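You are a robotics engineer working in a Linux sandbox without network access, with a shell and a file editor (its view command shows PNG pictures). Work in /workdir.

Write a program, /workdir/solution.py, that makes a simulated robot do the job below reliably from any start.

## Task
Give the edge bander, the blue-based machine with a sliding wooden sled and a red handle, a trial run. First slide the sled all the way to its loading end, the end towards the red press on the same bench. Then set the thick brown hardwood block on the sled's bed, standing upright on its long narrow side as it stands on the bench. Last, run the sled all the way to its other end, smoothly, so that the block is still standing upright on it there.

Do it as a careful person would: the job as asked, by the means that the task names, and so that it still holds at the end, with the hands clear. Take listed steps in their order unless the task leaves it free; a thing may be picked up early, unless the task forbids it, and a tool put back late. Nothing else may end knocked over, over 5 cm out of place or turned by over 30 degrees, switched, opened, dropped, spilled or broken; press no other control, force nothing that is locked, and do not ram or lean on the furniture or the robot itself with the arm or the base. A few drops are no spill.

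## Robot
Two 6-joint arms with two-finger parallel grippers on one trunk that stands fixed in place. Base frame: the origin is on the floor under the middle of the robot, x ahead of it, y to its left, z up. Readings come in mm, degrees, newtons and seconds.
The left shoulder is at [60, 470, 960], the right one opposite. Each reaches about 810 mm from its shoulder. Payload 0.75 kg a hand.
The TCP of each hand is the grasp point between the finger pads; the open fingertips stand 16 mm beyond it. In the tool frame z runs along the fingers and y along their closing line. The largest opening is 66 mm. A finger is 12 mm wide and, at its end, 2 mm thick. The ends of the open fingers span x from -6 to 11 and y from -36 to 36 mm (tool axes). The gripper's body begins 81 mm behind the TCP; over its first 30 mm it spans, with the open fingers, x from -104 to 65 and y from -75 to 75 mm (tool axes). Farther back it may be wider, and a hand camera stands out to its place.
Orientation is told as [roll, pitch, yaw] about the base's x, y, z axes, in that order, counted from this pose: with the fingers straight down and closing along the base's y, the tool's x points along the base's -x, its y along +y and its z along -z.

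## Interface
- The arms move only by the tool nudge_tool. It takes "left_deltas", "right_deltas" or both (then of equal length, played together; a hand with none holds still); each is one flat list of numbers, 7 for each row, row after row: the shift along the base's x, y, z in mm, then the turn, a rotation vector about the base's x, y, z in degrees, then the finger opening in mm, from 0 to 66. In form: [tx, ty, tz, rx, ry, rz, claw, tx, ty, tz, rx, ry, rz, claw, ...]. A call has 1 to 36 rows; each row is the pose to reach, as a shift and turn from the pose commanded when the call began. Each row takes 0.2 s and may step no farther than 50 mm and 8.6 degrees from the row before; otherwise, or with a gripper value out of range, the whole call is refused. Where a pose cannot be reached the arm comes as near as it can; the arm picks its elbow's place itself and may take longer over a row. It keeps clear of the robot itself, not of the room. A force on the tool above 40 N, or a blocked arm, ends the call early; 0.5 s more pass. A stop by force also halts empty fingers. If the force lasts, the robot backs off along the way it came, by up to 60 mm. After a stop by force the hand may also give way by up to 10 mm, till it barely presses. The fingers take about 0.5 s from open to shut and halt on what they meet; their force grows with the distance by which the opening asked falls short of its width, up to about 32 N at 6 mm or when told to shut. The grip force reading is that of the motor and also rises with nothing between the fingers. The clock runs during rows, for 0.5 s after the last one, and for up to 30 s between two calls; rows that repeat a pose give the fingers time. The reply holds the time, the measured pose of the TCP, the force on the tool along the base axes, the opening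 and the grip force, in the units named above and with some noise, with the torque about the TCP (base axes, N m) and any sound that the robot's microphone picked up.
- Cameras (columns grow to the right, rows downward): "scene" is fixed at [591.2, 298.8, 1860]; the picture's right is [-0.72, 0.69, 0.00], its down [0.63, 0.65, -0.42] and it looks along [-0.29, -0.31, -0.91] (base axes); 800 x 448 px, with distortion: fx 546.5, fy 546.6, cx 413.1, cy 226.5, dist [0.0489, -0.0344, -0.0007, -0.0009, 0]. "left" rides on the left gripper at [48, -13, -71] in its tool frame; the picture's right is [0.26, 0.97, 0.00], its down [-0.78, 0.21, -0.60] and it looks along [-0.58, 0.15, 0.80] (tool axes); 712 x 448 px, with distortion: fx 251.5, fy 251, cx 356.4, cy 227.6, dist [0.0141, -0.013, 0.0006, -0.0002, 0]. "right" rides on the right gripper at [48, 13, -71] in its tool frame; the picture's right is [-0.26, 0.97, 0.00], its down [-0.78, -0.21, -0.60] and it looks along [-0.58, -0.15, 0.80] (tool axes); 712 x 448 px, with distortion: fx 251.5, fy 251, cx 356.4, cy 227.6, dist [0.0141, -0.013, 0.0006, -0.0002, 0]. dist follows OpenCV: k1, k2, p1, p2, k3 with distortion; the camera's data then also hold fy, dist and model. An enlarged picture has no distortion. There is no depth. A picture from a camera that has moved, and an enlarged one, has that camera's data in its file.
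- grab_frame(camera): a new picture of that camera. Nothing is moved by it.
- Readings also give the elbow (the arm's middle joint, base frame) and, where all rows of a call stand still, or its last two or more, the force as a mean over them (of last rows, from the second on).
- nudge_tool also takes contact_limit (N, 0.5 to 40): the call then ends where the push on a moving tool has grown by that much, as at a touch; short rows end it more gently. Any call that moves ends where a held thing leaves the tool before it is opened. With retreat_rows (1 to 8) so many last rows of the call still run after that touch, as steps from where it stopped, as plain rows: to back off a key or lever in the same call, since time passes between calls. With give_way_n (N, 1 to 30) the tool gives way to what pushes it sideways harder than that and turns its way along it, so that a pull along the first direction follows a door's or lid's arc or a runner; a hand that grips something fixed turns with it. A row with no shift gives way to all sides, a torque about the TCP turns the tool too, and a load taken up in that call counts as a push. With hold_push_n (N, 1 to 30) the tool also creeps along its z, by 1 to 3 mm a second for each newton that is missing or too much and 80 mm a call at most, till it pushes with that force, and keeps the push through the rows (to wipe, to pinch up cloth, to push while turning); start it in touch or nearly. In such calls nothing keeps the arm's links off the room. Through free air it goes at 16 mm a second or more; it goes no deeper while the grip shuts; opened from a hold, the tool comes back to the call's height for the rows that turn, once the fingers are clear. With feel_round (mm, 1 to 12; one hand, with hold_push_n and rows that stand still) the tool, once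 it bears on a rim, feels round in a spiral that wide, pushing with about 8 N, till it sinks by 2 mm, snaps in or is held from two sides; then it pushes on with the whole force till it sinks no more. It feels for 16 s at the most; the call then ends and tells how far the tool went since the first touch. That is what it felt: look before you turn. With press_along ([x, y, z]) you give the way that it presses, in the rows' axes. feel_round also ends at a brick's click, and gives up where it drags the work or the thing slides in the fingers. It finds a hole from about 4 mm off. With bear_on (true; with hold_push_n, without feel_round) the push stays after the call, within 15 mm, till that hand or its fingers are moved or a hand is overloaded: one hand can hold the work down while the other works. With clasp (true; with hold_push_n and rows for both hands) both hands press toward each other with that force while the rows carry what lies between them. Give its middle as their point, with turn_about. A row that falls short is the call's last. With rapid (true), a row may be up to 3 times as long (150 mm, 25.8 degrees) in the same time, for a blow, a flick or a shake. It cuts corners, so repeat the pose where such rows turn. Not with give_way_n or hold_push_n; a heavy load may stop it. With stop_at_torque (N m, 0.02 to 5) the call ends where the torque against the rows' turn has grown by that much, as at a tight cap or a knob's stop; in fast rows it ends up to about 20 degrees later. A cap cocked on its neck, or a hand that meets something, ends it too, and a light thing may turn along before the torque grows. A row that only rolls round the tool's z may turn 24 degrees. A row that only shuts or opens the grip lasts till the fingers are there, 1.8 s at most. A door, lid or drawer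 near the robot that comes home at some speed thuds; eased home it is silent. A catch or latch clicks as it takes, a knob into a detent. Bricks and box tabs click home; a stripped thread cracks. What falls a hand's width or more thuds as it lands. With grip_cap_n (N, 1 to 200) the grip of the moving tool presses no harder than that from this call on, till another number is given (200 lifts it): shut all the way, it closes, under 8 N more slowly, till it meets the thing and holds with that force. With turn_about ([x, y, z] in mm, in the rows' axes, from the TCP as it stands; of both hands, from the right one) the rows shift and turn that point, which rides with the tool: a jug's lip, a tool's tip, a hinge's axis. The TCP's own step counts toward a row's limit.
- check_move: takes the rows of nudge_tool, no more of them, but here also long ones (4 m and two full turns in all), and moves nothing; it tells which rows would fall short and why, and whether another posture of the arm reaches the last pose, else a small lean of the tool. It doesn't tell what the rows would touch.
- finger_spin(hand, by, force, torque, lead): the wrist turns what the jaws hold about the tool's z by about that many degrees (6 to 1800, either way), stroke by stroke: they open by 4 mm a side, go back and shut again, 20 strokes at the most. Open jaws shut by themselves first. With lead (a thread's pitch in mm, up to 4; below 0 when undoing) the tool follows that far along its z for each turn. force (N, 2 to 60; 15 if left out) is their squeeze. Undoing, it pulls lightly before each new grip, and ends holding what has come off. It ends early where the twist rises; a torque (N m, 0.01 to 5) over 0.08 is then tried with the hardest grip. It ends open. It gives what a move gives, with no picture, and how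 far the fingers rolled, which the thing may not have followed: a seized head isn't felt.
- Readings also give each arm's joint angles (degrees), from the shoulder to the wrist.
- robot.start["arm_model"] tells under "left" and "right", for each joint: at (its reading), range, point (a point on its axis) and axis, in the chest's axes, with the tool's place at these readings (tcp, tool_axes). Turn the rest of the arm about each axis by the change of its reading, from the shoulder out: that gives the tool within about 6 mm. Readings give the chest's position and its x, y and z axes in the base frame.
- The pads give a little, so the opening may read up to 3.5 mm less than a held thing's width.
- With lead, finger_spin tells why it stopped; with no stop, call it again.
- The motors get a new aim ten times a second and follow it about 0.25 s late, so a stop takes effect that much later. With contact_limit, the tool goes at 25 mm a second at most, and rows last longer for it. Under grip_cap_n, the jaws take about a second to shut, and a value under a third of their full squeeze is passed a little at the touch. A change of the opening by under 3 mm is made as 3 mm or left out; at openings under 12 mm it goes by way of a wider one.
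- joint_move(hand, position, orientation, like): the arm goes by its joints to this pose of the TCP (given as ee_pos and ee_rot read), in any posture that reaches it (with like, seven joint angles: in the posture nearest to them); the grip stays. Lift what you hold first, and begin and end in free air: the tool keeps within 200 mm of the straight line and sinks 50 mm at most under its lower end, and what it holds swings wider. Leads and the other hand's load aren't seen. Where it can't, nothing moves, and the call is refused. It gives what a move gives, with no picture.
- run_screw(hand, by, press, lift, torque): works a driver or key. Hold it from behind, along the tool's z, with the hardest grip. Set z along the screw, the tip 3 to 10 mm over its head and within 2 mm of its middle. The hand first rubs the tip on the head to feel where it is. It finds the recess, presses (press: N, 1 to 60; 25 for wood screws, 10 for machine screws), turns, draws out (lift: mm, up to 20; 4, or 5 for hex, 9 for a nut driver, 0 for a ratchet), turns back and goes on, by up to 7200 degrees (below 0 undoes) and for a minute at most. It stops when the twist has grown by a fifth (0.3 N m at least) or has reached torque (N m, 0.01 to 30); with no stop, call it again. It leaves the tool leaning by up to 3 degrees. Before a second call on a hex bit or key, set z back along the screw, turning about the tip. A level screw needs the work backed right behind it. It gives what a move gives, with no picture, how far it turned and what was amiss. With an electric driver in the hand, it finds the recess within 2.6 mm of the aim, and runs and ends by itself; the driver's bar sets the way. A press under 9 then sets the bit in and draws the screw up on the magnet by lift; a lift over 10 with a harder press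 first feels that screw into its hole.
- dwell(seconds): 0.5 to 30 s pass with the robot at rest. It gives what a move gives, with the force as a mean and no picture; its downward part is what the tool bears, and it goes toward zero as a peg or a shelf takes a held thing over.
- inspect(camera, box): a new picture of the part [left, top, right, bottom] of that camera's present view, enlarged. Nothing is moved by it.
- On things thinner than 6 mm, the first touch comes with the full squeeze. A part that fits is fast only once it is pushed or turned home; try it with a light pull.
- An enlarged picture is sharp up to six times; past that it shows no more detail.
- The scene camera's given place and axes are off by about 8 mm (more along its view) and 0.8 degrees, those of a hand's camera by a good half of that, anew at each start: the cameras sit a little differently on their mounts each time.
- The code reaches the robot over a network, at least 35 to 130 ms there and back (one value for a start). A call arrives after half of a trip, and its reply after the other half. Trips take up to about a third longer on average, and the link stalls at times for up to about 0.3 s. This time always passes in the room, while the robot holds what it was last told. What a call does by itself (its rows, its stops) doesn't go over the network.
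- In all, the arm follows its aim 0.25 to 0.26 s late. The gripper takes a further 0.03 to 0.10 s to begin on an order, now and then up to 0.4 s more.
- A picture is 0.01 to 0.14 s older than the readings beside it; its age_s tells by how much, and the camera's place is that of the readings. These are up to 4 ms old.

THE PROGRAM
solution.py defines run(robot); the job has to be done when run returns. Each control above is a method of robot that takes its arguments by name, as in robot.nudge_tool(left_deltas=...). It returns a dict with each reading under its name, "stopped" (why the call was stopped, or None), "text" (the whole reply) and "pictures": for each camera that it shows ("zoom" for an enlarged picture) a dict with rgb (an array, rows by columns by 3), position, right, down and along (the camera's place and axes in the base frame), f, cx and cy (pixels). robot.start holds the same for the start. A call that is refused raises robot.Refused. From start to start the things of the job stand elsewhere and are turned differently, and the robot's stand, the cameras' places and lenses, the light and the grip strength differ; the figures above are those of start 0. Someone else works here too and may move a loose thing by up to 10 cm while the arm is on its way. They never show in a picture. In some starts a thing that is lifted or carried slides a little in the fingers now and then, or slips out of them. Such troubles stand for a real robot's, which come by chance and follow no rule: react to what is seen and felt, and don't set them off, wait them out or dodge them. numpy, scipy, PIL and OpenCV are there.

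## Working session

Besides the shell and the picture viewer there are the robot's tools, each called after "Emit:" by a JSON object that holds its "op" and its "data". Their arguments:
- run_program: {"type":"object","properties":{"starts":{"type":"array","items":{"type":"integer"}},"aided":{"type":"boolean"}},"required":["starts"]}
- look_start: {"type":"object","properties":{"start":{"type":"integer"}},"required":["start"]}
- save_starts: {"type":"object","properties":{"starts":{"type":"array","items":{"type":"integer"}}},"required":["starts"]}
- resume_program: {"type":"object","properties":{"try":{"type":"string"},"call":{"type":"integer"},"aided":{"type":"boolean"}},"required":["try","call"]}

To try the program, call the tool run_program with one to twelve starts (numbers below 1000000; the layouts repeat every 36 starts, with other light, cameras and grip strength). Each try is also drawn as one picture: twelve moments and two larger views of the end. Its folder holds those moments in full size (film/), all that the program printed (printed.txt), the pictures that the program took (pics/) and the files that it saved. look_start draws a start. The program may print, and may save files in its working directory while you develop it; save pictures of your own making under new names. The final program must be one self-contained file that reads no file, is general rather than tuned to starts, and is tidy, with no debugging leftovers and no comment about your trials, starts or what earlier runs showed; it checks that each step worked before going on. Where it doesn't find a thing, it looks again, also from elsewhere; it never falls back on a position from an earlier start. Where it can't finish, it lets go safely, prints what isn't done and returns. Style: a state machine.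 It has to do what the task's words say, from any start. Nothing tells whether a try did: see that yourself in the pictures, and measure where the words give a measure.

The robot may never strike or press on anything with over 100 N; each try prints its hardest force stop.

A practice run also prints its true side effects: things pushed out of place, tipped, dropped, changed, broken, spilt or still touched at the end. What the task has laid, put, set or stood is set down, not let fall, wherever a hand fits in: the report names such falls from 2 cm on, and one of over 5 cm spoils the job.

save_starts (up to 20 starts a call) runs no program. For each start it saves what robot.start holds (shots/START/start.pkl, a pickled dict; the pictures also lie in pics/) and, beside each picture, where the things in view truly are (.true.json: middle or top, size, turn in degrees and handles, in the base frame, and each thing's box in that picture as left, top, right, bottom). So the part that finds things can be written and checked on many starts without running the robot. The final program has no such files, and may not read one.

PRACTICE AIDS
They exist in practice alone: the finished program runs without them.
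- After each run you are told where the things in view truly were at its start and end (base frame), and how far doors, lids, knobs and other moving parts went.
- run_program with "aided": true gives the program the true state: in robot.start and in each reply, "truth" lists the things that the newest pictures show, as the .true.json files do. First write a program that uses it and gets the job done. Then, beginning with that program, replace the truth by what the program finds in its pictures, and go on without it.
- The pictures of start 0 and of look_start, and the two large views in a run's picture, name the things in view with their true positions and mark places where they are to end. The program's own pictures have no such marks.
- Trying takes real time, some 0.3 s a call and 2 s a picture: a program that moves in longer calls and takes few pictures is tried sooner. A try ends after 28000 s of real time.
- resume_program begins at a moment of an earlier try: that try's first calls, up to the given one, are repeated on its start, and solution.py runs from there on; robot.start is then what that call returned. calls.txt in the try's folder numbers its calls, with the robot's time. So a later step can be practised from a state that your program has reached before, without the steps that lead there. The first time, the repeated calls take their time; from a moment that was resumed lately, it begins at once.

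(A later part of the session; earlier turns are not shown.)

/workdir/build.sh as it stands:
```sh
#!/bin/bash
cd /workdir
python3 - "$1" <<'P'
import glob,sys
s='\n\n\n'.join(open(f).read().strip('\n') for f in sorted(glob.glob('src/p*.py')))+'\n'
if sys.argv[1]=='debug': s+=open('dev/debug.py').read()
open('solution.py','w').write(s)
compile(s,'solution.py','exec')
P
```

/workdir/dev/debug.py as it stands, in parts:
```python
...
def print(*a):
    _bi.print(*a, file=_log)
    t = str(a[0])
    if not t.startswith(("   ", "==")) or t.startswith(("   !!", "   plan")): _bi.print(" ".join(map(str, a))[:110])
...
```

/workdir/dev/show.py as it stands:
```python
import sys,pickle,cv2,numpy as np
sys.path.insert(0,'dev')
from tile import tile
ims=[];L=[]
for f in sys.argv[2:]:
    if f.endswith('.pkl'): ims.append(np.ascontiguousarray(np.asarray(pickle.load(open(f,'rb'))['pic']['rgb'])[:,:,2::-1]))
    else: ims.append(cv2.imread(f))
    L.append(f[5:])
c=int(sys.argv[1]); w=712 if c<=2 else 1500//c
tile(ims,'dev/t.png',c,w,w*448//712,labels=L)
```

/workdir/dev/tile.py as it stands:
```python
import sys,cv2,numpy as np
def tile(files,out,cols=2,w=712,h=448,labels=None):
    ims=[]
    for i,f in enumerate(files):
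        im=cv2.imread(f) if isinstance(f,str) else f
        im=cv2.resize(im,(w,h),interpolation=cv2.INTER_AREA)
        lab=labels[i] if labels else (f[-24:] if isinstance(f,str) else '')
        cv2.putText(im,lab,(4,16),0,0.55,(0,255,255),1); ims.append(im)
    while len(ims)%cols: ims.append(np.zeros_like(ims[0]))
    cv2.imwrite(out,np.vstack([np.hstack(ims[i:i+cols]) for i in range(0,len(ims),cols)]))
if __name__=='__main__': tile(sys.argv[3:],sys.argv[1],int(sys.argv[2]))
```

Emit:
{"op": "run_program", "data": {"starts": [1008,1011,1014,1016,1019,1022,1027,1030,1033,1034,1038,1042]}}

```text
start 1008: the program ran to its end; ended at 162 s after 76 calls; force stops 1, the hardest at 40 N; side effects: none; picture: runs/016_start1008/film.png
truly, at the start (base frame, mm): bander sled middle [496.0, -77.0, 909.0], slid to 120.0 (shut 0.0, open 280.0); hardwood block middle [315.0, 347.0, 892.0], turned 91.0 degrees; bander sled bed top [524.0, -83.0, 910.0], turned -90.0 degrees; teak moulding piece middle [384.0, -570.0, 864.0], turned -90.0 degrees; plywood core middle [463.0, 380.0, 859.0], turned -90.0 degrees; glue roller middle [600.0, -112.0, 936.0], turned to -0.0 degrees (shut 0.0, open 360.0); glue roller arm middle [622.0, -112.0, 967.0], slid to -0.0 (shut 0.0, open 30.0)
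truly, at the end (base frame, mm): bander sled middle [496.0, -237.0, 909.0], slid to 280.0 (shut 0.0, open 280.0); hardwood block middle [501.0, -239.0, 953.0], turned 89.0 degrees; bander sled bed top [524.0, -243.0, 910.0], turned -90.0 degrees; press heater switch middle [472.0, 555.0, 915.0], turned to -24.0 degrees (shut -24.0, open 24.0); teak moulding piece middle [384.0, -570.0, 864.0], turned -90.0 degrees; plywood core middle [463.0, 380.0, 859.0], turned -90.0 degrees; glue heat dial middle [622.0, -345.0, 950.0], turned to -0.0 degrees (shut 0.0, open 120.0); bander heater switch middle [622.0, -268.0, 955.0], turned to -24.0 degrees (shut -24.0, open 24.0)
truly, parts that move: bander sled slides from 0 (shut) to 280 (open) mm: 120 at the start, -0 to 280 on the way, 280 at the end; glue roller turns from 0 (shut) to 360 (open) degrees: -0 at the start, -0 to -0 on the way, -0 at the end; glue roller arm slides from 0 (shut) to 30 (open) mm: -0 at the start, -0 to -0 on the way, -0 at the end; glue heat dial turns from 0 (shut) to 120 (open) degrees: -0 at the start, -0 to -0 on the way, -0 at the end; bander heater switch turns from -24 (shut) to 24 (open) degrees: -24 at the start, -24 to -24 on the way, -24 at the end; press heater switch turns from -24 (shut) to 24 (open) degrees: -24 at the start, -24 to -24 on the way, -24 at the end; press platen slides from 0 (shut) to 60 (open) mm: 0 at the start, 0 to 0 on the way, 0 at the end; press wheel turns from 0 (shut) to 1080 (open) degrees: 0 at the start, 0 to 0 on the way, 0 at the end
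Done.

start 1011: the program ran to its end; ended at 167 s after 77 calls; force stops 0; side effects: none; picture: runs/016_start1011/film.png
truly, at the start (base frame, mm): bander sled middle [446.0, -177.0, 909.0], slid to 120.0 (shut 0.0, open 280.0); hardwood block middle [311.0, 168.0, 892.0], turned -83.0 degrees; bander sled bed top [474.0, -183.0, 910.0], turned -90.0 degrees; glue roller middle [550.0, -212.0, 936.0], turned to -0.0 degrees (shut 0.0, open 360.0); glue roller arm middle [572.0, -212.0, 967.0], slid to -0.0 (shut 0.0, open 30.0); plywood core middle [433.0, 280.0, 859.0], turned -90.0 degrees; bander heater switch middle [572.0, -368.0, 955.0], turned to -24.0 degrees (shut -24.0, open 24.0); glue heat dial middle [572.0, -445.0, 950.0], turned to -0.0 degrees (shut 0.0, open 120.0)
truly, at the end (base frame, mm): bander sled middle [446.0, -337.0, 909.0], slid to 280.0 (shut 0.0, open 280.0); hardwood block middle [446.0, -332.0, 953.0], turned -91.0 degrees; press heater switch middle [422.0, 455.0, 915.0], turned to -24.0 degrees (shut -24.0, open 24.0); plywood core middle [433.0, 280.0, 859.0], turned -90.0 degrees; glue heat dial middle [572.0, -445.0, 950.0], turned to -0.0 degrees (shut 0.0, open 120.0); bander heater switch middle [572.0, -368.0, 955.0], turned to -24.0 degrees (shut -24.0, open 24.0); teak moulding piece middle [334.0, -670.0, 864.0], turned -90.0 degrees; glue brush middle [304.0, 670.0, 858.0], turned -90.0 degrees; press wheel middle [570.0, 670.0, 1115.0], turned to 0.0 degrees (shut 0.0, open 1080.0); press platen middle [554.0, 670.0, 970.0], slid to 0.0 (shut 0.0, open 60.0); glue roller middle [550.0, -212.0, 936.0], turned to -0.0 degrees (shut 0.0, open 360.0); glue roller arm middle [572.0,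 -212.0, 967.0], slid to -0.0 (shut 0.0, open 30.0)
truly, parts that move: bander sled slides from 0 (shut) to 280 (open) mm: 120 at the start, -0 to 280 on the way, 280 at the end; glue roller turns from 0 (shut) to 360 (open) degrees: -0 at the start, -0 to -0 on the way, -0 at the end; glue roller arm slides from 0 (shut) to 30 (open) mm: -0 at the start, -0 to -0 on the way, -0 at the end; bander heater switch turns from -24 (shut) to 24 (open) degrees: -24 at the start, -24 to -24 on the way, -24 at the end; glue heat dial turns from 0 (shut) to 120 (open) degrees: -0 at the start, -0 to -0 on the way, -0 at the end; press heater switch turns from -24 (shut) to 24 (open) degrees: -24 at the start, -24 to -24 on the way, -24 at the end; press wheel turns from 0 (shut) to 1080 (open) degrees: 0 at the start, 0 to 0 on the way, 0 at the end; press platen slides from 0 (shut) to 60 (open) mm: 0 at the start, 0 to 0 on the way, 0 at the end
Done.

start 1014: the program ran to its end; ended at 309 s after 112 calls; force stops 0; side effects: vice block tipped; bander sled was not taken as far as it goes; picture: runs/016_start1014/film.png
truly, at the start (base frame, mm): bander sled middle [546.0, -127.0, 909.0], slid to 120.0 (shut 0.0, open 280.0); hardwood block middle [458.0, 280.0, 892.0], turned 92.0 degrees; bander sled bed top [574.0, -133.0, 910.0], turned -90.0 degrees; glue roller middle [650.0, -162.0, 936.0], turned to -0.0 degrees (shut 0.0, open 360.0); glue roller arm middle [672.0, -162.0, 967.0], slid to -0.0 (shut 0.0, open 30.0); bander heater switch middle [672.0, -318.0, 955.0], turned to -24.0 degrees (shut -24.0, open 24.0)
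truly, at the end (base frame, mm): bander sled middle [546.0, -7.0, 909.0], slid to 0.0 (shut 0.0, open 280.0); hardwood block middle [397.0, 283.0, 870.0], turned 93.0 degrees; bander sled bed top [574.0, -13.0, 910.0], turned -90.0 degrees; press heater switch middle [522.0, 505.0, 915.0], turned to -24.0 degrees (shut -24.0, open 24.0); teak moulding piece middle [434.0, -620.0, 864.0], turned -90.0 degrees; glue brush middle [404.0, 720.0, 858.0], turned -90.0 degrees; glue heat dial middle [672.0, -395.0, 950.0], turned to -0.0 degrees (shut 0.0, open 120.0); bander heater switch middle [672.0, -318.0, 955.0], turned to -24.0 degrees (shut -24.0, open 24.0)
truly, parts that move: bander sled slides from 0 (shut) to 280 (open) mm: 120 at the start, -0 to 120.3 on the way, 0 at the end; glue roller turns from 0 (shut) to 360 (open) degrees: -0 at the start, -0 to -0 on the way, -0 at the end; glue roller arm slides from 0 (shut) to 30 (open) mm: -0 at the start, -0 to -0 on the way, -0 at the end; bander heater switch turns from -24 (shut) to 24 (open) degrees: -24 at the start, -24 to -24 on the way, -24 at the end; glue heat dial turns from 0 (shut) to 120 (open) degrees: -0 at the start, -0 to -0 on the way, -0 at the end; press heater switch turns from -24 (shut) to 24 (open) degrees: -24 at the start, -24 to -24 on the way, -24 at the end; press platen slides from 0 (shut) to 60 (open) mm: 0 at the start, 0 to 0 on the way, 0 at the end; press wheel turns from 0 (shut) to 1080 (open) degrees: 0 at the start, 0 to 0 on the way, 0 at the end
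Not done: the block does not stand on the sled's bed; the sled has not been run to its other end with the block standing on it.

start 1016: the program ran to its end; ended at 228 s after 108 calls; force stops 0; side effects: none; picture: runs/016_start1016/film.png
truly, at the start (base frame, mm): bander sled middle [496.0, -177.0, 909.0], slid to 120.0 (shut 0.0, open 280.0); hardwood block middle [479.0, 227.0, 892.0], turned 69.0 degrees; bander sled bed top [524.0, -183.0, 910.0], turned -90.0 degrees; glue roller middle [600.0, -212.0, 936.0], turned to -0.0 degrees (shut 0.0, open 360.0); glue roller arm middle [622.0, -212.0, 967.0], slid to -0.0 (shut 0.0, open 30.0); bander heater switch middle [622.0, -368.0, 955.0], turned to -24.0 degrees (shut -24.0, open 24.0); glue heat dial middle [622.0, -445.0, 950.0], turned to -0.0 degrees (shut 0.0, open 120.0)
truly, at the end (base frame, mm): bander sled middle [496.0, -337.0, 909.0], slid to 280.0 (shut 0.0, open 280.0); hardwood block middle [494.0, -328.0, 953.0], turned 97.0 degrees; bander sled bed top [524.0, -343.0, 910.0], turned -90.0 degrees; teak moulding piece middle [384.0, -670.0, 864.0], turned -90.0 degrees; glue brush middle [354.0, 670.0, 858.0], turned -90.0 degrees; glue heat dial middle [622.0, -445.0, 950.0], turned to -0.0 degrees (shut 0.0, open 120.0); bander heater switch middle [622.0, -368.0, 955.0], turned to -24.0 degrees (shut -24.0, open 24.0); glue roller middle [600.0, -212.0, 936.0], turned to -0.0 degrees (shut 0.0, open 360.0); glue roller arm middle [622.0, -212.0, 967.0], slid to -0.0 (shut 0.0, open 30.0)
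truly, parts that move: bander sled slides from 0 (shut) to 280 (open) mm: 120 at the start, -0 to 280 on the way, 280 at the end; glue roller turns from 0 (shut) to 360 (open) degrees: -0 at the start, -0 to -0 on the way, -0 at the end; glue roller arm slides from 0 (shut) to 30 (open) mm: -0 at the start, -0 to -0 on the way, -0 at the end; bander heater switch turns from -24 (shut) to 24 (open) degrees: -24 at the start, -24 to -24 on the way, -24 at the end; glue heat dial turns from 0 (shut) to 120 (open) degrees: -0 at the start, -0 to -0 on the way, -0 at the end; press heater switch turns from -24 (shut) to 24 (open) degrees: -24 at the start, -24 to -24 on the way, -24 at the end; press wheel turns from 0 (shut) to 1080 (open) degrees: 0 at the start, 0 to 0 on the way, 0 at the end; press platen slides from 0 (shut) to 60 (open) mm: 0 at the start, 0 to 0 on the way, 0 at the end
Done.

start 1019: the program ran to its end; ended at 230 s after 109 calls; force stops 0; side effects: none; picture: runs/016_start1019/film.png
truly, at the start (base frame, mm): bander sled middle [546.0, -127.0, 909.0], slid to 120.0 (shut 0.0, open 280.0); hardwood block middle [495.0, 227.0, 892.0], turned 24.0 degrees; bander sled bed top [574.0, -133.0, 910.0], turned -90.0 degrees; glue roller middle [650.0, -162.0, 936.0], turned to -0.0 degrees (shut 0.0, open 360.0); glue roller arm middle [672.0, -162.0, 967.0], slid to -0.0 (shut 0.0, open 30.0); bander heater switch middle [672.0, -318.0, 955.0], turned to -24.0 degrees (shut -24.0, open 24.0); glue heat dial middle [672.0, -395.0, 950.0], turned to -0.0 degrees (shut 0.0, open 120.0)
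truly, at the end (base frame, mm): bander sled middle [546.0, -287.0, 909.0], slid to 280.0 (shut 0.0, open 280.0); hardwood block middle [545.0, -275.0, 953.0], turned 98.0 degrees; bander sled bed top [574.0, -293.0, 910.0], turned -90.0 degrees; teak moulding piece middle [434.0, -620.0, 864.0], turned -90.0 degrees; glue heat dial middle [672.0, -395.0, 950.0], turned to -0.0 degrees (shut 0.0, open 120.0)
truly, parts that move: bander sled slides from 0 (shut) to 280 (open) mm: 120 at the start, -0 to 280 on the way, 280 at the end; glue roller turns from 0 (shut) to 360 (open) degrees: -0 at the start, -0 to -0 on the way, -0 at the end; glue roller arm slides from 0 (shut) to 30 (open) mm: -0 at the start, -0 to -0 on the way, -0 at the end; bander heater switch turns from -24 (shut) to 24 (open) degrees: -24 at the start, -24 to -24 on the way, -24 at the end; glue heat dial turns from 0 (shut) to 120 (open) degrees: -0 at the start, -0 to -0 on the way, -0 at the end; press heater switch turns from -24 (shut) to 24 (open) degrees: -24 at the start, -24 to -24 on the way, -24 at the end; press platen slides from 0 (shut) to 60 (open) mm: 0 at the start, 0 to 0 on the way, 0 at the end; press wheel turns from 0 (shut) to 1080 (open) degrees: 0 at the start, 0 to 0 on the way, 0 at the end
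Done.

start 1022: the program ran to its end; ended at 246 s after 109 calls; force stops 0; side effects: none; picture: runs/016_start1022/film.png
truly, at the start (base frame, mm): bander sled middle [546.0, -177.0, 909.0], slid to 120.0 (shut 0.0, open 280.0); hardwood block middle [405.0, 151.0, 892.0], turned -130.0 degrees; bander sled bed top [574.0, -183.0, 910.0], turned -90.0 degrees; glue roller middle [650.0, -212.0, 936.0], turned to -0.0 degrees (shut 0.0, open 360.0); glue roller arm middle [672.0, -212.0, 967.0], slid to -0.0 (shut 0.0, open 30.0); plywood core middle [554.0, 280.0, 859.0], turned -90.0 degrees; bander heater switch middle [672.0, -368.0, 955.0], turned to -24.0 degrees (shut -24.0, open 24.0)
truly, at the end (base frame, mm): bander sled middle [546.0, -337.0, 909.0], slid to 280.0 (shut 0.0, open 280.0); hardwood block middle [546.0, -332.0, 953.0], turned -86.0 degrees; press heater switch middle [522.0, 455.0, 915.0], turned to -24.0 degrees (shut -24.0, open 24.0); teak moulding piece middle [434.0, -670.0, 864.0], turned -90.0 degrees; glue brush middle [404.0, 670.0, 858.0], turned -90.0 degrees; plywood core middle [554.0, 280.0, 859.0], turned -90.0 degrees; glue heat dial middle [672.0, -445.0, 950.0], turned to -0.0 degrees (shut 0.0, open 120.0); bander heater switch middle [672.0, -368.0, 955.0], turned to -24.0 degrees (shut -24.0, open 24.0)
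truly, parts that move: bander sled slides from 0 (shut) to 280 (open) mm: 120 at the start, -0 to 280 on the way, 280 at the end; glue roller turns from 0 (shut) to 360 (open) degrees: -0 at the start, -0 to -0 on the way, -0 at the end; glue roller arm slides from 0 (shut) to 30 (open) mm: -0 at the start, -0 to -0 on the way, -0 at the end; bander heater switch turns from -24 (shut) to 24 (open) degrees: -24 at the start, -24 to -24 on the way, -24 at the end; glue heat dial turns from 0 (shut) to 120 (open) degrees: -0 at the start, -0 to -0 on the way, -0 at the end; press heater switch turns from -24 (shut) to 24 (open) degrees: -24 at the start, -24 to -24 on the way, -24 at the end; press platen slides from 0 (shut) to 60 (open) mm: 0 at the start, 0 to 0 on the way, 0 at the end; press wheel turns from 0 (shut) to 1080 (open) degrees: 0 at the start, 0 to 0 on the way, 0 at the end
Done.

start 1027: the program ran to its end; ended at 243 s after 108 calls; force stops 0; side effects: none; picture: runs/016_start1027/film.png
truly, at the start (base frame, mm): bander sled middle [546.0, -177.0, 909.0], slid to 120.0 (shut 0.0, open 280.0); hardwood block middle [456.0, 380.0, 892.0], turned -75.0 degrees; bander sled bed top [574.0, -183.0, 910.0], turned -90.0 degrees; glue roller middle [650.0, -212.0, 936.0], turned to -0.0 degrees (shut 0.0, open 360.0); glue roller arm middle [672.0, -212.0, 967.0], slid to -0.0 (shut 0.0, open 30.0); plywood core middle [584.0, 280.0, 859.0], turned -90.0 degrees
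truly, at the end (base frame, mm): bander sled middle [546.0, -337.0, 909.0], slid to 280.0 (shut 0.0, open 280.0); hardwood block middle [545.0, -325.0, 953.0], turned -82.0 degrees; bander sled bed top [574.0, -343.0, 910.0], turned -90.0 degrees; teak moulding piece middle [434.0, -670.0, 864.0], turned -90.0 degrees; glue brush middle [404.0, 670.0, 858.0], turned -90.0 degrees; glue heat dial middle [672.0, -445.0, 950.0], turned to -0.0 degrees (shut 0.0, open 120.0); bander heater switch middle [672.0, -368.0, 955.0], turned to -24.0 degrees (shut -24.0, open 24.0); plywood core middle [584.0, 280.0, 859.0], turned -90.0 degrees
truly, parts that move: bander sled slides from 0 (shut) to 280 (open) mm: 120 at the start, -0 to 280 on the way, 280 at the end; glue roller turns from 0 (shut) to 360 (open) degrees: -0 at the start, -0 to -0 on the way, -0 at the end; glue roller arm slides from 0 (shut) to 30 (open) mm: -0 at the start, -0 to -0 on the way, -0 at the end; bander heater switch turns from -24 (shut) to 24 (open) degrees: -24 at the start, -24 to -24 on the way, -24 at the end; glue heat dial turns from 0 (shut) to 120 (open) degrees: -0 at the start, -0 to -0 on the way, -0 at the end; press heater switch turns from -24 (shut) to 24 (open) degrees: -24 at the start, -24 to -24 on the way, -24 at the end; press platen slides from 0 (shut) to 60 (open) mm: 0 at the start, 0 to 0 on the way, 0 at the end; press wheel turns from 0 (shut) to 1080 (open) degrees: 0 at the start, 0 to 0 on the way, 0 at the end
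Done.

start 1030: the program ran to its end; ended at 164 s after 78 calls; force stops 0; side effects: none; picture: runs/016_start1030/film.png
truly, at the start (base frame, mm): bander sled middle [496.0, -127.0, 909.0], slid to 120.0 (shut 0.0, open 280.0); hardwood block middle [396.0, 312.0, 892.0], turned 109.0 degrees; bander sled bed top [524.0, -133.0, 910.0], turned -90.0 degrees; teak moulding piece middle [384.0, -620.0, 864.0], turned -90.0 degrees; glue roller middle [600.0, -162.0, 936.0], turned to -0.0 degrees (shut 0.0, open 360.0); glue roller arm middle [622.0, -162.0, 967.0], slid to -0.0 (shut 0.0, open 30.0)
truly, at the end (base frame, mm): bander sled middle [496.0, -287.0, 909.0], slid to 280.0 (shut 0.0, open 280.0); hardwood block middle [491.0, -286.0, 953.0], turned 89.0 degrees; bander sled bed top [524.0, -293.0, 910.0], turned -90.0 degrees; press heater switch middle [472.0, 505.0, 915.0], turned to -24.0 degrees (shut -24.0, open 24.0); teak moulding piece middle [384.0, -620.0, 864.0], turned -90.0 degrees; glue heat dial middle [622.0, -395.0, 950.0], turned to -0.0 degrees (shut 0.0, open 120.0); bander heater switch middle [622.0, -318.0, 955.0], turned to -24.0 degrees (shut -24.0, open 24.0); glue brush middle [354.0, 720.0, 858.0], turned -90.0 degrees; plywood core middle [603.0, 330.0, 859.0], turned -90.0 degrees
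truly, parts that move: bander sled slides from 0 (shut) to 280 (open) mm: 120 at the start, -0 to 280 on the way, 280 at the end; glue roller turns from 0 (shut) to 360 (open) degrees: -0 at the start, -0 to -0 on the way, -0 at the end; glue roller arm slides from 0 (shut) to 30 (open) mm: -0 at the start, -0 to -0 on the way, -0 at the end; glue heat dial turns from 0 (shut) to 120 (open) degrees: -0 at the start, -0 to -0 on the way, -0 at the end; bander heater switch turns from -24 (shut) to 24 (open) degrees: -24 at the start, -24 to -24 on the way, -24 at the end; press heater switch turns from -24 (shut) to 24 (open) degrees: -24 at the start, -24 to -24 on the way, -24 at the end; press wheel turns from 0 (shut) to 1080 (open) degrees: 0 at the start, 0 to 0 on the way, 0 at the end; press platen slides from 0 (shut) to 60 (open) mm: 0 at the start, 0 to 0 on the way, 0 at the end
Done.

start 1033: the program ran to its end; ended at 210 s after 97 calls; force stops 0; side effects: none; picture: runs/016_start1033/film.png
truly, at the start (base frame, mm): bander sled middle [496.0, -227.0, 909.0], slid to 120.0 (shut 0.0, open 280.0); hardwood block middle [413.0, 305.0, 892.0], turned 102.0 degrees; bander sled bed top [524.0, -233.0, 910.0], turned -90.0 degrees; press heater switch middle [472.0, 405.0, 915.0], turned to -24.0 degrees (shut -24.0, open 24.0); glue brush middle [354.0, 620.0, 858.0], turned -90.0 degrees; press wheel middle [620.0, 620.0, 1115.0], turned to 0.0 degrees (shut 0.0, open 1080.0); press platen middle [604.0, 620.0, 970.0], slid to 0.0 (shut 0.0, open 60.0); glue roller middle [600.0, -262.0, 936.0], turned to -0.0 degrees (shut 0.0, open 360.0); glue roller arm middle [622.0, -262.0, 967.0], slid to -0.0 (shut 0.0, open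 30.0); bander heater switch middle [622.0, -418.0, 955.0], turned to -24.0 degrees (shut -24.0, open 24.0)
truly, at the end (base frame, mm): bander sled middle [496.0, -387.0, 909.0], slid to 280.0 (shut 0.0, open 280.0); hardwood block middle [498.0, -375.0, 953.0], turned 100.0 degrees; press heater switch middle [472.0, 405.0, 915.0], turned to -24.0 degrees (shut -24.0, open 24.0); glue brush middle [354.0, 620.0, 858.0], turned -90.0 degrees; bander heater switch middle [622.0, -418.0, 955.0], turned to -24.0 degrees (shut -24.0, open 24.0); press wheel middle [620.0, 620.0, 1115.0], turned to 0.0 degrees (shut 0.0, open 1080.0); glue heat dial middle [622.0, -495.0, 950.0], turned to -0.0 degrees (shut 0.0, open 120.0); teak moulding piece middle [384.0, -720.0, 864.0], turned -90.0 degrees; press platen middle [604.0, 620.0, 970.0], slid to 0.0 (shut 0.0, open 60.0); glue roller middle [600.0, -262.0, 936.0], turned to -0.0 degrees (shut 0.0, open 360.0); glue roller arm middle [622.0, -262.0, 967.0], slid to -0.0 (shut 0.0, open 30.0)
truly, parts that move: bander sled slides from 0 (shut) to 280 (open) mm: 120 at the start, 0 to 280 on the way, 280 at the end; press heater switch turns from -24 (shut) to 24 (open) degrees: -24 at the start, -24 to -24 on the way, -24 at the end; press wheel turns from 0 (shut) to 1080 (open) degrees: 0 at the start, 0 to 0 on the way, 0 at the end; press platen slides from 0 (shut) to 60 (open) mm: 0 at the start, 0 to 0 on the way, 0 at the end; glue roller turns from 0 (shut) to 360 (open) degrees: -0 at the start, -0 to -0 on the way, -0 at the end; glue roller arm slides from 0 (shut) to 30 (open) mm: -0 at the start, -0 to -0 on the way, -0 at the end; bander heater switch turns from -24 (shut) to 24 (open) degrees: -24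 at the start, -24 to -24 on the way, -24 at the end; glue heat dial turns from 0 (shut) to 120 (open) degrees: -0 at the start, -0 to -0 on the way, -0 at the end
Done.

start 1034: the program ran to its end; ended at 163 s after 75 calls; force stops 0; side effects: none; picture: runs/016_start1034/film.png
truly, at the start (base frame, mm): bander sled middle [546.0, -177.0, 909.0], slid to 120.0 (shut 0.0, open 280.0); hardwood block middle [507.0, 290.0, 892.0], turned -61.0 degrees; bander sled bed top [574.0, -183.0, 910.0], turned -90.0 degrees; glue roller middle [650.0, -212.0, 936.0], turned to -0.0 degrees (shut 0.0, open 360.0); glue roller arm middle [672.0, -212.0, 967.0], slid to -0.0 (shut 0.0, open 30.0)
truly, at the end (base frame, mm): bander sled middle [546.0, -337.0, 909.0], slid to 280.0 (shut 0.0, open 280.0); hardwood block middle [544.0, -325.0, 953.0], turned -82.0 degrees; bander sled bed top [574.0, -343.0, 910.0], turned -90.0 degrees; press heater switch middle [522.0, 455.0, 915.0], turned to -24.0 degrees (shut -24.0, open 24.0); teak moulding piece middle [434.0, -670.0, 864.0], turned -90.0 degrees; glue brush middle [404.0, 670.0, 858.0], turned -90.0 degrees; glue heat dial middle [672.0, -445.0, 950.0], turned to -0.0 degrees (shut 0.0, open 120.0); bander heater switch middle [672.0, -368.0, 955.0], turned to -24.0 degrees (shut -24.0, open 24.0)
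truly, parts that move: bander sled slides from 0 (shut) to 280 (open) mm: 120 at the start, -0 to 280 on the way, 280 at the end; glue roller turns from 0 (shut) to 360 (open) degrees: -0 at the start, -0 to -0 on the way, -0 at the end; glue roller arm slides from 0 (shut) to 30 (open) mm: -0 at the start, -0 to -0 on the way, -0 at the end; bander heater switch turns from -24 (shut) to 24 (open) degrees: -24 at the start, -24 to -24 on the way, -24 at the end; glue heat dial turns from 0 (shut) to 120 (open) degrees: -0 at the start, -0 to -0 on the way, -0 at the end; press heater switch turns from -24 (shut) to 24 (open) degrees: -24 at the start, -24 to -24 on the way, -24 at the end; press wheel turns from 0 (shut) to 1080 (open) degrees: 0 at the start, 0 to 0 on the way, 0 at the end; press platen slides from 0 (shut) to 60 (open) mm: 0 at the start, 0 to 0 on the way, 0 at the end
Done.

start 1038: the program ran to its end; ended at 168 s after 84 calls; force stops 0; side effects: none; picture: runs/016_start1038/film.png
truly, at the start (base frame, mm): bander sled middle [446.0, -176.0, 909.0], slid to 120.0 (shut 0.0, open 280.0); hardwood block middle [440.0, 216.0, 892.0], turned 138.0 degrees; bander sled bed top [474.0, -183.0, 910.0], turned -90.0 degrees; glue roller arm middle [572.0, -212.0, 967.0], slid to -0.0 (shut 0.0, open 30.0); glue roller middle [550.0, -212.0, 936.0], turned to -0.0 degrees (shut 0.0, open 360.0); bander heater switch middle [572.0, -368.0, 955.0], turned to -24.0 degrees (shut -24.0, open 24.0); glue heat dial middle [572.0, -445.0, 950.0], turned to -0.0 degrees (shut 0.0, open 120.0); plywood core middle [589.0, 280.0, 859.0], turned -90.0 degrees; press heater switch middle [422.0, 455.0, 915.0], turned to -24.0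 degrees (shut -24.0, open 24.0)
truly, at the end (base frame, mm): bander sled middle [446.0, -336.0, 909.0], slid to 280.0 (shut 0.0, open 280.0); hardwood block middle [443.0, -334.0, 953.0], turned 89.0 degrees; bander sled bed top [474.0, -343.0, 910.0], turned -90.0 degrees; press heater switch middle [422.0, 455.0, 915.0], turned to -24.0 degrees (shut -24.0, open 24.0); glue heat dial middle [572.0, -445.0, 950.0], turned to -0.0 degrees (shut 0.0, open 120.0); bander heater switch middle [572.0, -368.0, 955.0], turned to -24.0 degrees (shut -24.0, open 24.0); teak moulding piece middle [334.0, -670.0, 864.0], turned -90.0 degrees; glue brush middle [304.0, 670.0, 858.0], turned -90.0 degrees; glue roller middle [550.0, -212.0, 936.0], turned to -0.0 degrees (shut 0.0, open 360.0); press platen middle [554.0, 670.0, 970.0], slid to 0.0 (shut 0.0, open 60.0); glue roller arm middle [572.0, -212.0, 967.0], slid to -0.0 (shut 0.0, open 30.0); plywood core middle [589.0, 280.0, 859.0], turned -90.0 degrees
truly, parts that move: bander sled slides from 0 (shut) to 280 (open) mm: 120 at the start, -0 to 280 on the way, 280 at the end; glue roller arm slides from 0 (shut) to 30 (open) mm: -0 at the start, -0 to -0 on the way, -0 at the end; glue roller turns from 0 (shut) to 360 (open) degrees: -0 at the start, -0 to -0 on the way, -0 at the end; bander heater switch turns from -24 (shut) to 24 (open) degrees: -24 at the start, -24 to -24 on the way, -24 at the end; glue heat dial turns from 0 (shut) to 120 (open) degrees: -0 at the start, -0 to -0 on the way, -0 at the end; press heater switch turns from -24 (shut) to 24 (open) degrees: -24 at the start, -24 to -24 on the way, -24 at the end; press platen slides from 0 (shut) to 60 (open) mm: 0 at the start, 0 to 0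 on the way, 0 at the end; press wheel turns from 0 (shut) to 1080 (open) degrees: 0 at the start, 0 to 0 on the way, 0 at the end
Done.

start 1042: the program ran to its end; ended at 168 s after 76 calls; force stops 0; side effects: none; picture: runs/016_start1042/film.png
truly, at the start (base frame, mm): bander sled middle [496.0, -177.0, 909.0], slid to 120.0 (shut 0.0, open 280.0); hardwood block middle [405.0, 206.0, 892.0], turned -148.0 degrees; bander sled bed top [524.0, -183.0, 910.0], turned -90.0 degrees; glue roller middle [600.0, -212.0, 936.0], turned to -0.0 degrees (shut 0.0, open 360.0); glue roller arm middle [622.0, -212.0, 967.0], slid to -0.0 (shut 0.0, open 30.0); bander heater switch middle [622.0, -368.0, 955.0], turned to -24.0 degrees (shut -24.0, open 24.0); glue heat dial middle [622.0, -445.0, 950.0], turned to -0.0 degrees (shut 0.0, open 120.0)
truly, at the end (base frame, mm): bander sled middle [496.0, -337.0, 909.0], slid to 280.0 (shut 0.0, open 280.0); hardwood block middle [492.0, -323.0, 953.0], turned 96.0 degrees; press heater switch middle [472.0, 455.0, 915.0], turned to -24.0 degrees (shut -24.0, open 24.0); teak moulding piece middle [384.0, -670.0, 864.0], turned -90.0 degrees; glue brush middle [354.0, 670.0, 858.0], turned -90.0 degrees; glue heat dial middle [622.0, -445.0, 950.0], turned to -0.0 degrees (shut 0.0, open 120.0); bander heater switch middle [622.0, -368.0, 955.0], turned to -24.0 degrees (shut -24.0, open 24.0); glue roller middle [600.0, -212.0, 936.0], turned to -0.0 degrees (shut 0.0, open 360.0); glue roller arm middle [622.0, -212.0, 967.0], slid to -0.0 (shut 0.0, open 30.0)
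truly, parts that move: bander sled slides from 0 (shut) to 280 (open) mm: 120 at the start, -0 to 280 on the way, 280 at the end; glue roller turns from 0 (shut) to 360 (open) degrees: -0 at the start, -0 to -0 on the way, -0 at the end; glue roller arm slides from 0 (shut) to 30 (open) mm: -0 at the start, -0 to -0 on the way, -0 at the end; bander heater switch turns from -24 (shut) to 24 (open) degrees: -24 at the start, -24 to -24 on the way, -24 at the end; glue heat dial turns from 0 (shut) to 120 (open) degrees: -0 at the start, -0 to -0 on the way, -0 at the end; press heater switch turns from -24 (shut) to 24 (open) degrees: -24 at the start, -24 to -24 on the way, -24 at the end; press wheel turns from 0 (shut) to 1080 (open) degrees: 0 at the start, 0 to 0 on the way, 0 at the end; press platen slides from 0 (shut) to 60 (open) mm: 0 at the start, 0 to 0 on the way, 0 at the end
Done.
```

```bash
cd /workdir && cp solution.py dev/clean_016.py && rm -rf src_016 && cp -r src src_016 && sed -n '28,100p' runs/016_start1014/calls.txt | cut -c1-200; ls runs/016_start1014/pics | tr '\n' ' '
```

```text
28 67.2 s nudge_tool
29 67.2 s grab_frame
30 70.3 s nudge_tool
31 72.1 s nudge_tool
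32 72.1 s grab_frame
33 74.8 s nudge_tool
34 76.5 s nudge_tool
35 76.6 s grab_frame
36 78.8 s nudge_tool
37 80.2 s nudge_tool
38 81.6 s nudge_tool
39 83.0 s nudge_tool
40 84.3 s nudge_tool
41 85.8 s nudge_tool
42 87.1 s nudge_tool
43 88.5 s nudge_tool
44 89.9 s nudge_tool
45 91.3 s nudge_tool
46 92.7 s nudge_tool
47 94.0 s nudge_tool
48 95.4 s nudge_tool
49 96.8 s nudge_tool
50 98.2 s nudge_tool
51 99.6 s nudge_tool
52 101.0 s nudge_tool
53 102.3 s nudge_tool
54 103.7 s nudge_tool
55 105.1 s nudge_tool
56 106.5 s nudge_tool
57 107.9 s nudge_tool
58 110.3 s nudge_tool
59 113.3 s nudge_tool
60 117.5 s nudge_tool
61 117.6 s grab_frame
62 123.8 s grab_frame
63 129.5 s grab_frame
64 136.8 s check_move
65 141.0 s nudge_tool
66 141.0 s grab_frame
67 143.8 s nudge_tool
68 143.9 s grab_frame
69 147.0 s nudge_tool
70 148.6 s nudge_tool
71 148.7 s grab_frame
72 151.8 s nudge_tool
73 153.6 s nudge_tool
74 156.6 s nudge_tool
75 160.8 s nudge_tool
76 160.9 s grab_frame
77 166.4 s grab_frame
78 171.4 s grab_frame
79 179.0 s nudge_tool
80 179.1 s grab_frame
81 187.3 s nudge_tool
82 187.4 s grab_frame
83 196.9 s nudge_tool
84 197.0 s grab_frame
85 203.1 s check_move
86 205.7 s nudge_tool
87 205.8 s grab_frame
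88 213.6 s check_move
89 215.4 s nudge_tool
90 215.4 s grab_frame
91 224.3 s nudge_tool
92 224.4 s grab_frame
93 233.6 s nudge_tool
94 233.7 s grab_frame
95 241.4 s nudge_tool
96 241.4 s grab_frame
97 249.1 s nudge_tool
98 249.2 s grab_frame
99 257.2 s nudge_tool
100 257.3 s grab_frame
000_left.json 000_left.png 000_right.json 000_right.png 000_scene.json 000_scene.png 001_scene.json 001_scene.png 004_right.json 004_right.png 006_left.json 006_left.png 010_right.json 010_right.png 023_right.json 023_right.png 026_scene.json 026_scene.png 028_right.json 028_right.png 029_scene.json 029_scene.png 030_scene.json 030_scene.png 034_left.json 034_left.png 037_left.json 037_left.png 040_left.json 040_left.png 044_left.json 044_left.png 077_right.json 077_right.png 078_scene.json 078_scene.png 079_scene.json 079_scene.png 083_left.json 083_left.png 085_left.json 085_left.png 089_left.json 089_left.png 095_right.json 095_right.png 096_scene.json 096_scene.png 097_scene.json 097_scene.png 099_left.json 099_left.png 102_left.json 102_left.png 104_left.json 104_left.png 108_left.json 108_left.png 112_left.json 112_left.png 114_left.json 114_left.png 117_left.json 117_left.png 119_scene.json 119_scene.png 121_left.json 121_left.png 124_left.json 124_left.png 126_left.json 126_left.png 130_left.json 130_left.png 132_left.json 132_left.png 135_left.json 135_left.png 
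```

View /workdir/runs/016_start1014/film.png

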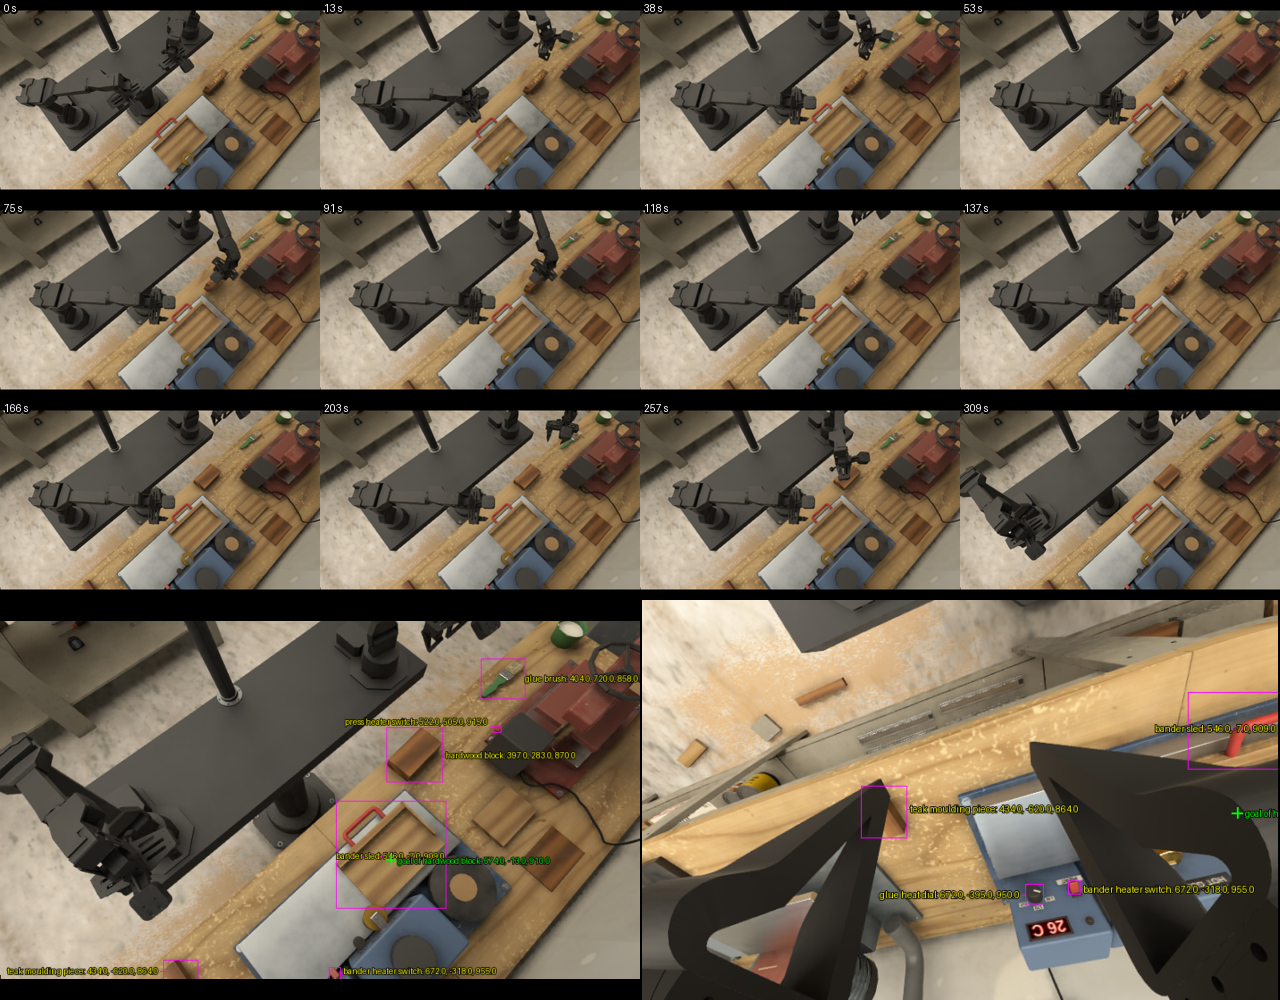

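```bash
cd /workdir && ./build.sh debug; P=runs/016_start1014/pics; python3 dev/show.py 3 $P/037_left.png $P/040_left.png $P/044_left.png $P/083_left.png $P/085_left.png $P/089_left.png
```

```text
(no output)
```

View /workdir/dev/t.png

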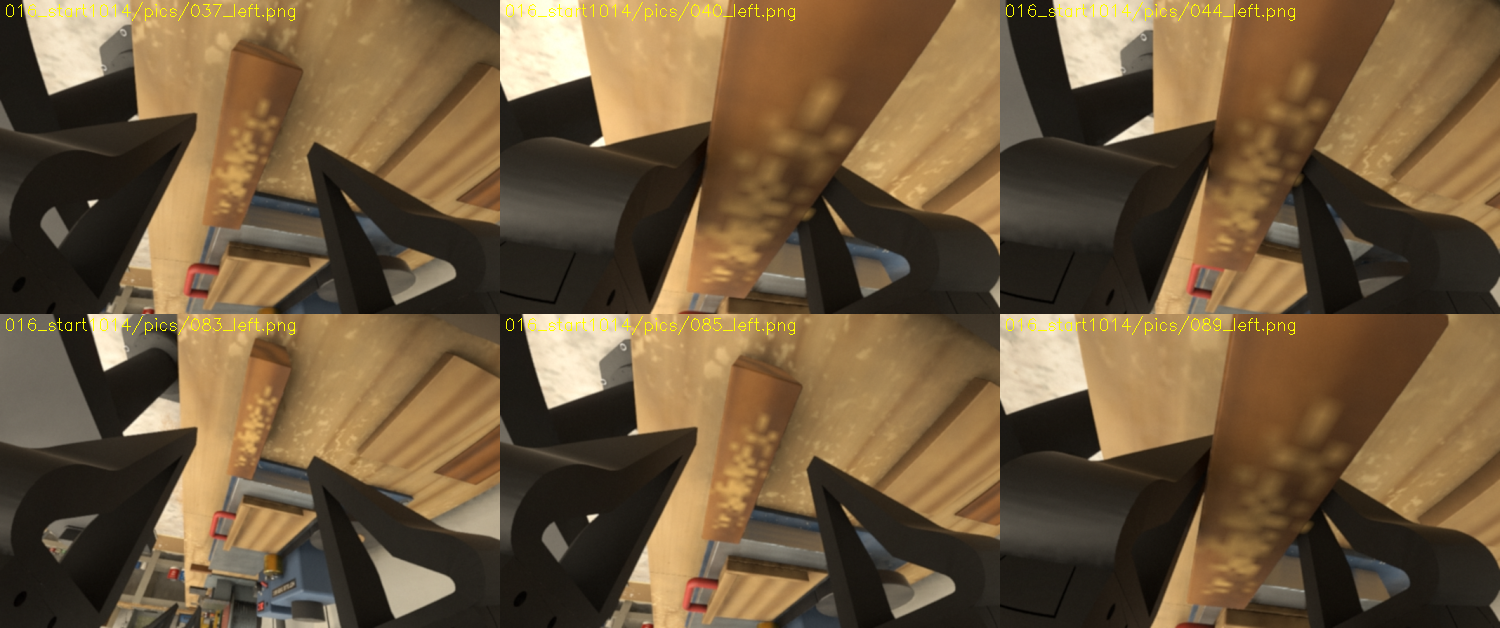

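Emit:
{"op": "run_program", "data": {"starts": [1014], "aided": true}}

```text
start 1014: the program ran to its end; ended at 236 s after 115 calls; force stops 0; side effects: none; picture: runs/017_start1014/film.png
truly, at the start (base frame, mm): bander sled middle [546.0, -127.0, 909.0], slid to 120.0 (shut 0.0, open 280.0); hardwood block middle [458.0, 280.0, 892.0], turned 92.0 degrees; bander sled bed top [574.0, -133.0, 910.0], turned -90.0 degrees; glue roller middle [650.0, -162.0, 936.0], turned to -0.0 degrees (shut 0.0, open 360.0); glue roller arm middle [672.0, -162.0, 967.0], slid to -0.0 (shut 0.0, open 30.0); bander heater switch middle [672.0, -318.0, 955.0], turned to -24.0 degrees (shut -24.0, open 24.0)
truly, at the end (base frame, mm): bander sled middle [546.0, -287.0, 909.0], slid to 280.0 (shut 0.0, open 280.0); hardwood block middle [547.0, -272.0, 953.0], turned 96.0 degrees; bander sled bed top [574.0, -293.0, 910.0], turned -90.0 degrees; press heater switch middle [522.0, 505.0, 915.0], turned to -24.0 degrees (shut -24.0, open 24.0); teak moulding piece middle [434.0, -620.0, 864.0], turned -90.0 degrees; glue brush middle [404.0, 720.0, 858.0], turned -90.0 degrees; glue heat dial middle [672.0, -395.0, 950.0], turned to -0.0 degrees (shut 0.0, open 120.0)
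truly, parts that move: bander sled slides from 0 (shut) to 280 (open) mm: 120 at the start, -0 to 280 on the way, 280 at the end; glue roller turns from 0 (shut) to 360 (open) degrees: -0 at the start, -0 to -0 on the way, -0 at the end; glue roller arm slides from 0 (shut) to 30 (open) mm: -0 at the start, -0 to -0 on the way, -0 at the end; bander heater switch turns from -24 (shut) to 24 (open) degrees: -24 at the start, -24 to -24 on the way, -24 at the end; glue heat dial turns from 0 (shut) to 120 (open) degrees: -0 at the start, -0 to -0 on the way, -0 at the end; press heater switch turns from -24 (shut) to 24 (open) degrees: -24 at the start, -24 to -24 on the way, -24 at the end; press platen slides from 0 (shut) to 60 (open) mm: 0 at the start, 0 to 0 on the way, 0 at the end; press wheel turns from 0 (shut) to 1080 (open) degrees: 0 at the start, 0 to 0 on the way, 0 at the end
   plan a=92 lean 0 tgt [-15.  285.  -23.5] gate [-15.  285.   36.5] g[15.  16.5]
   plan a=88 lean 60 tgt [106.   18.   36.5] gate [106.   18.   96.5] g[15.  16.5]
Done.
```

```bash
cd /workdir && cat > solution.py <<'E'
def run(robot):
    s = robot.start
    print(s["text"][:900])
    for i in range(2):
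        r = robot.grab_frame(camera="scene"); robot.grab_frame(camera="left")
        T = r["truth"]; T = T.get("things", T) if isinstance(T, dict) else T
        print([t for t in T if "block" in t["name"]])
        robot.dwell(seconds=1)
E
```

```text
(no output)
```

Emit:
{"op": "resume_program", "data": {"try": "016_start1014", "call": 72, "aided": true}}

```text
start 1014: the program ran to its end; ended at 156 s after 6 calls; force stops 0; side effects: vice block tipped; bander sled was not taken as far as it goes; picture: runs/018_start1014/film.png
truly, at the start (base frame, mm): bander sled middle [546.0, -127.0, 909.0], slid to 120.0 (shut 0.0, open 280.0); hardwood block middle [458.0, 280.0, 892.0], turned 92.0 degrees; bander sled bed top [574.0, -133.0, 910.0], turned -90.0 degrees; glue roller middle [650.0, -162.0, 936.0], turned to -0.0 degrees (shut 0.0, open 360.0); glue roller arm middle [672.0, -162.0, 967.0], slid to -0.0 (shut 0.0, open 30.0); bander heater switch middle [672.0, -318.0, 955.0], turned to -24.0 degrees (shut -24.0, open 24.0)
truly, at the end (base frame, mm): bander sled middle [546.0, -7.0, 909.0], slid to 0.0 (shut 0.0, open 280.0); hardwood block middle [397.0, 283.0, 870.0], turned 93.0 degrees; bander sled bed top [574.0, -13.0, 910.0], turned -90.0 degrees; press heater switch middle [522.0, 505.0, 915.0], turned to -24.0 degrees (shut -24.0, open 24.0); glue roller middle [650.0, -162.0, 936.0], turned to -0.0 degrees (shut 0.0, open 360.0); plywood core middle [713.0, 330.0, 859.0], turned -90.0 degrees; glue roller arm middle [672.0, -162.0, 967.0], slid to -0.0 (shut 0.0, open 30.0); bander heater switch middle [672.0, -318.0, 955.0], turned to -24.0 degrees (shut -24.0, open 24.0); teak veneer panel middle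 [883.0, 330.0, 852.0], turned -90.0 degrees
truly, parts that move: bander sled slides from 0 (shut) to 280 (open) mm: 120 at the start, -0 to 120.3 on the way, 0 at the end; glue roller turns from 0 (shut) to 360 (open) degrees: -0 at the start, -0 to -0 on the way, -0 at the end; glue roller arm slides from 0 (shut) to 30 (open) mm: -0 at the start, -0 to -0 on the way, -0 at the end; bander heater switch turns from -24 (shut) to 24 (open) degrees: -24 at the start, -24 to -24 on the way, -24 at the end; glue heat dial turns from 0 (shut) to 120 (open) degrees: -0 at the start, -0 to -0 on the way, -0 at the end; press heater switch turns from -24 (shut) to 24 (open) degrees: -24 at the start, -24 to -24 on the way, -24 at the end; press platen slides from 0 (shut) to 60 (open) mm: 0 at the start, 0 to 0 on the way, 0 at the end; press wheel turns from 0 (shut) to 1080 (open) degrees: 0 at the start, 0 to 0 on the way, 0 at the end
clock: 151.8
left_ee_pos: [458.7, 296.3, 962.5]
left_ee_rot: [-2.6, 1.1, -86.1]
left_contact_force: [-0.8, 0.9, -0.7]
left_wrist_torque: [-0.21, -0.18, -0.01]
left_width: 0.0
left_gripper_force: 23.7
left_joint angles: [23.5, 18.5, 0.0, 83.7, 0.2, 80.6, -62.7]
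left_elbow: [199.1, 410.1, 1226.0]
right_ee_pos: [428.6, -93.9, 1080.1]
right_ee_rot: [0.6, -33.1, 48.7]
right_contact_force: [-2.1, -1.5, -1.1]
right_wrist_torque: [-0.06, 0.03, 0.01]
right_width: 65.9
right_gripper_force: 0.0
right_joint angles: [44.5, 11.5, 0.0, 77.5, 3.3, 58.1, -5.3]
right_elbow: [144.1, -386.9, 1241.8]
left joints allow a turn about the tool's z of: [110.0, -230.0]
chest position: [0.1, -0.2, 960.0]
chest axes: [[1.0, 0.0, 0.0], [0.0, 1.0, 0.0], [0.0, 0.0, 1.0]]
stopped in row 10 (left hand): the held thing left the tool; the commanded pose is now the measured one
[{'name': 'hardwood block', 'centre': [397.0, 283.0, 870.0], 'size': [160.0, 40.0, 85.0], 'yaw': 93.0, 'tilt': 90, 'foot_top_z': [850.0, 890.0]}]
[{'name': 'hardwood block', 'centre': [397.0, 283.0, 870.0], 'size': [160.0, 40.0, 85.0], 'yaw': 93.0, 'tilt': 90, 'foot_top_z': [850.0, 890.0]}]
```

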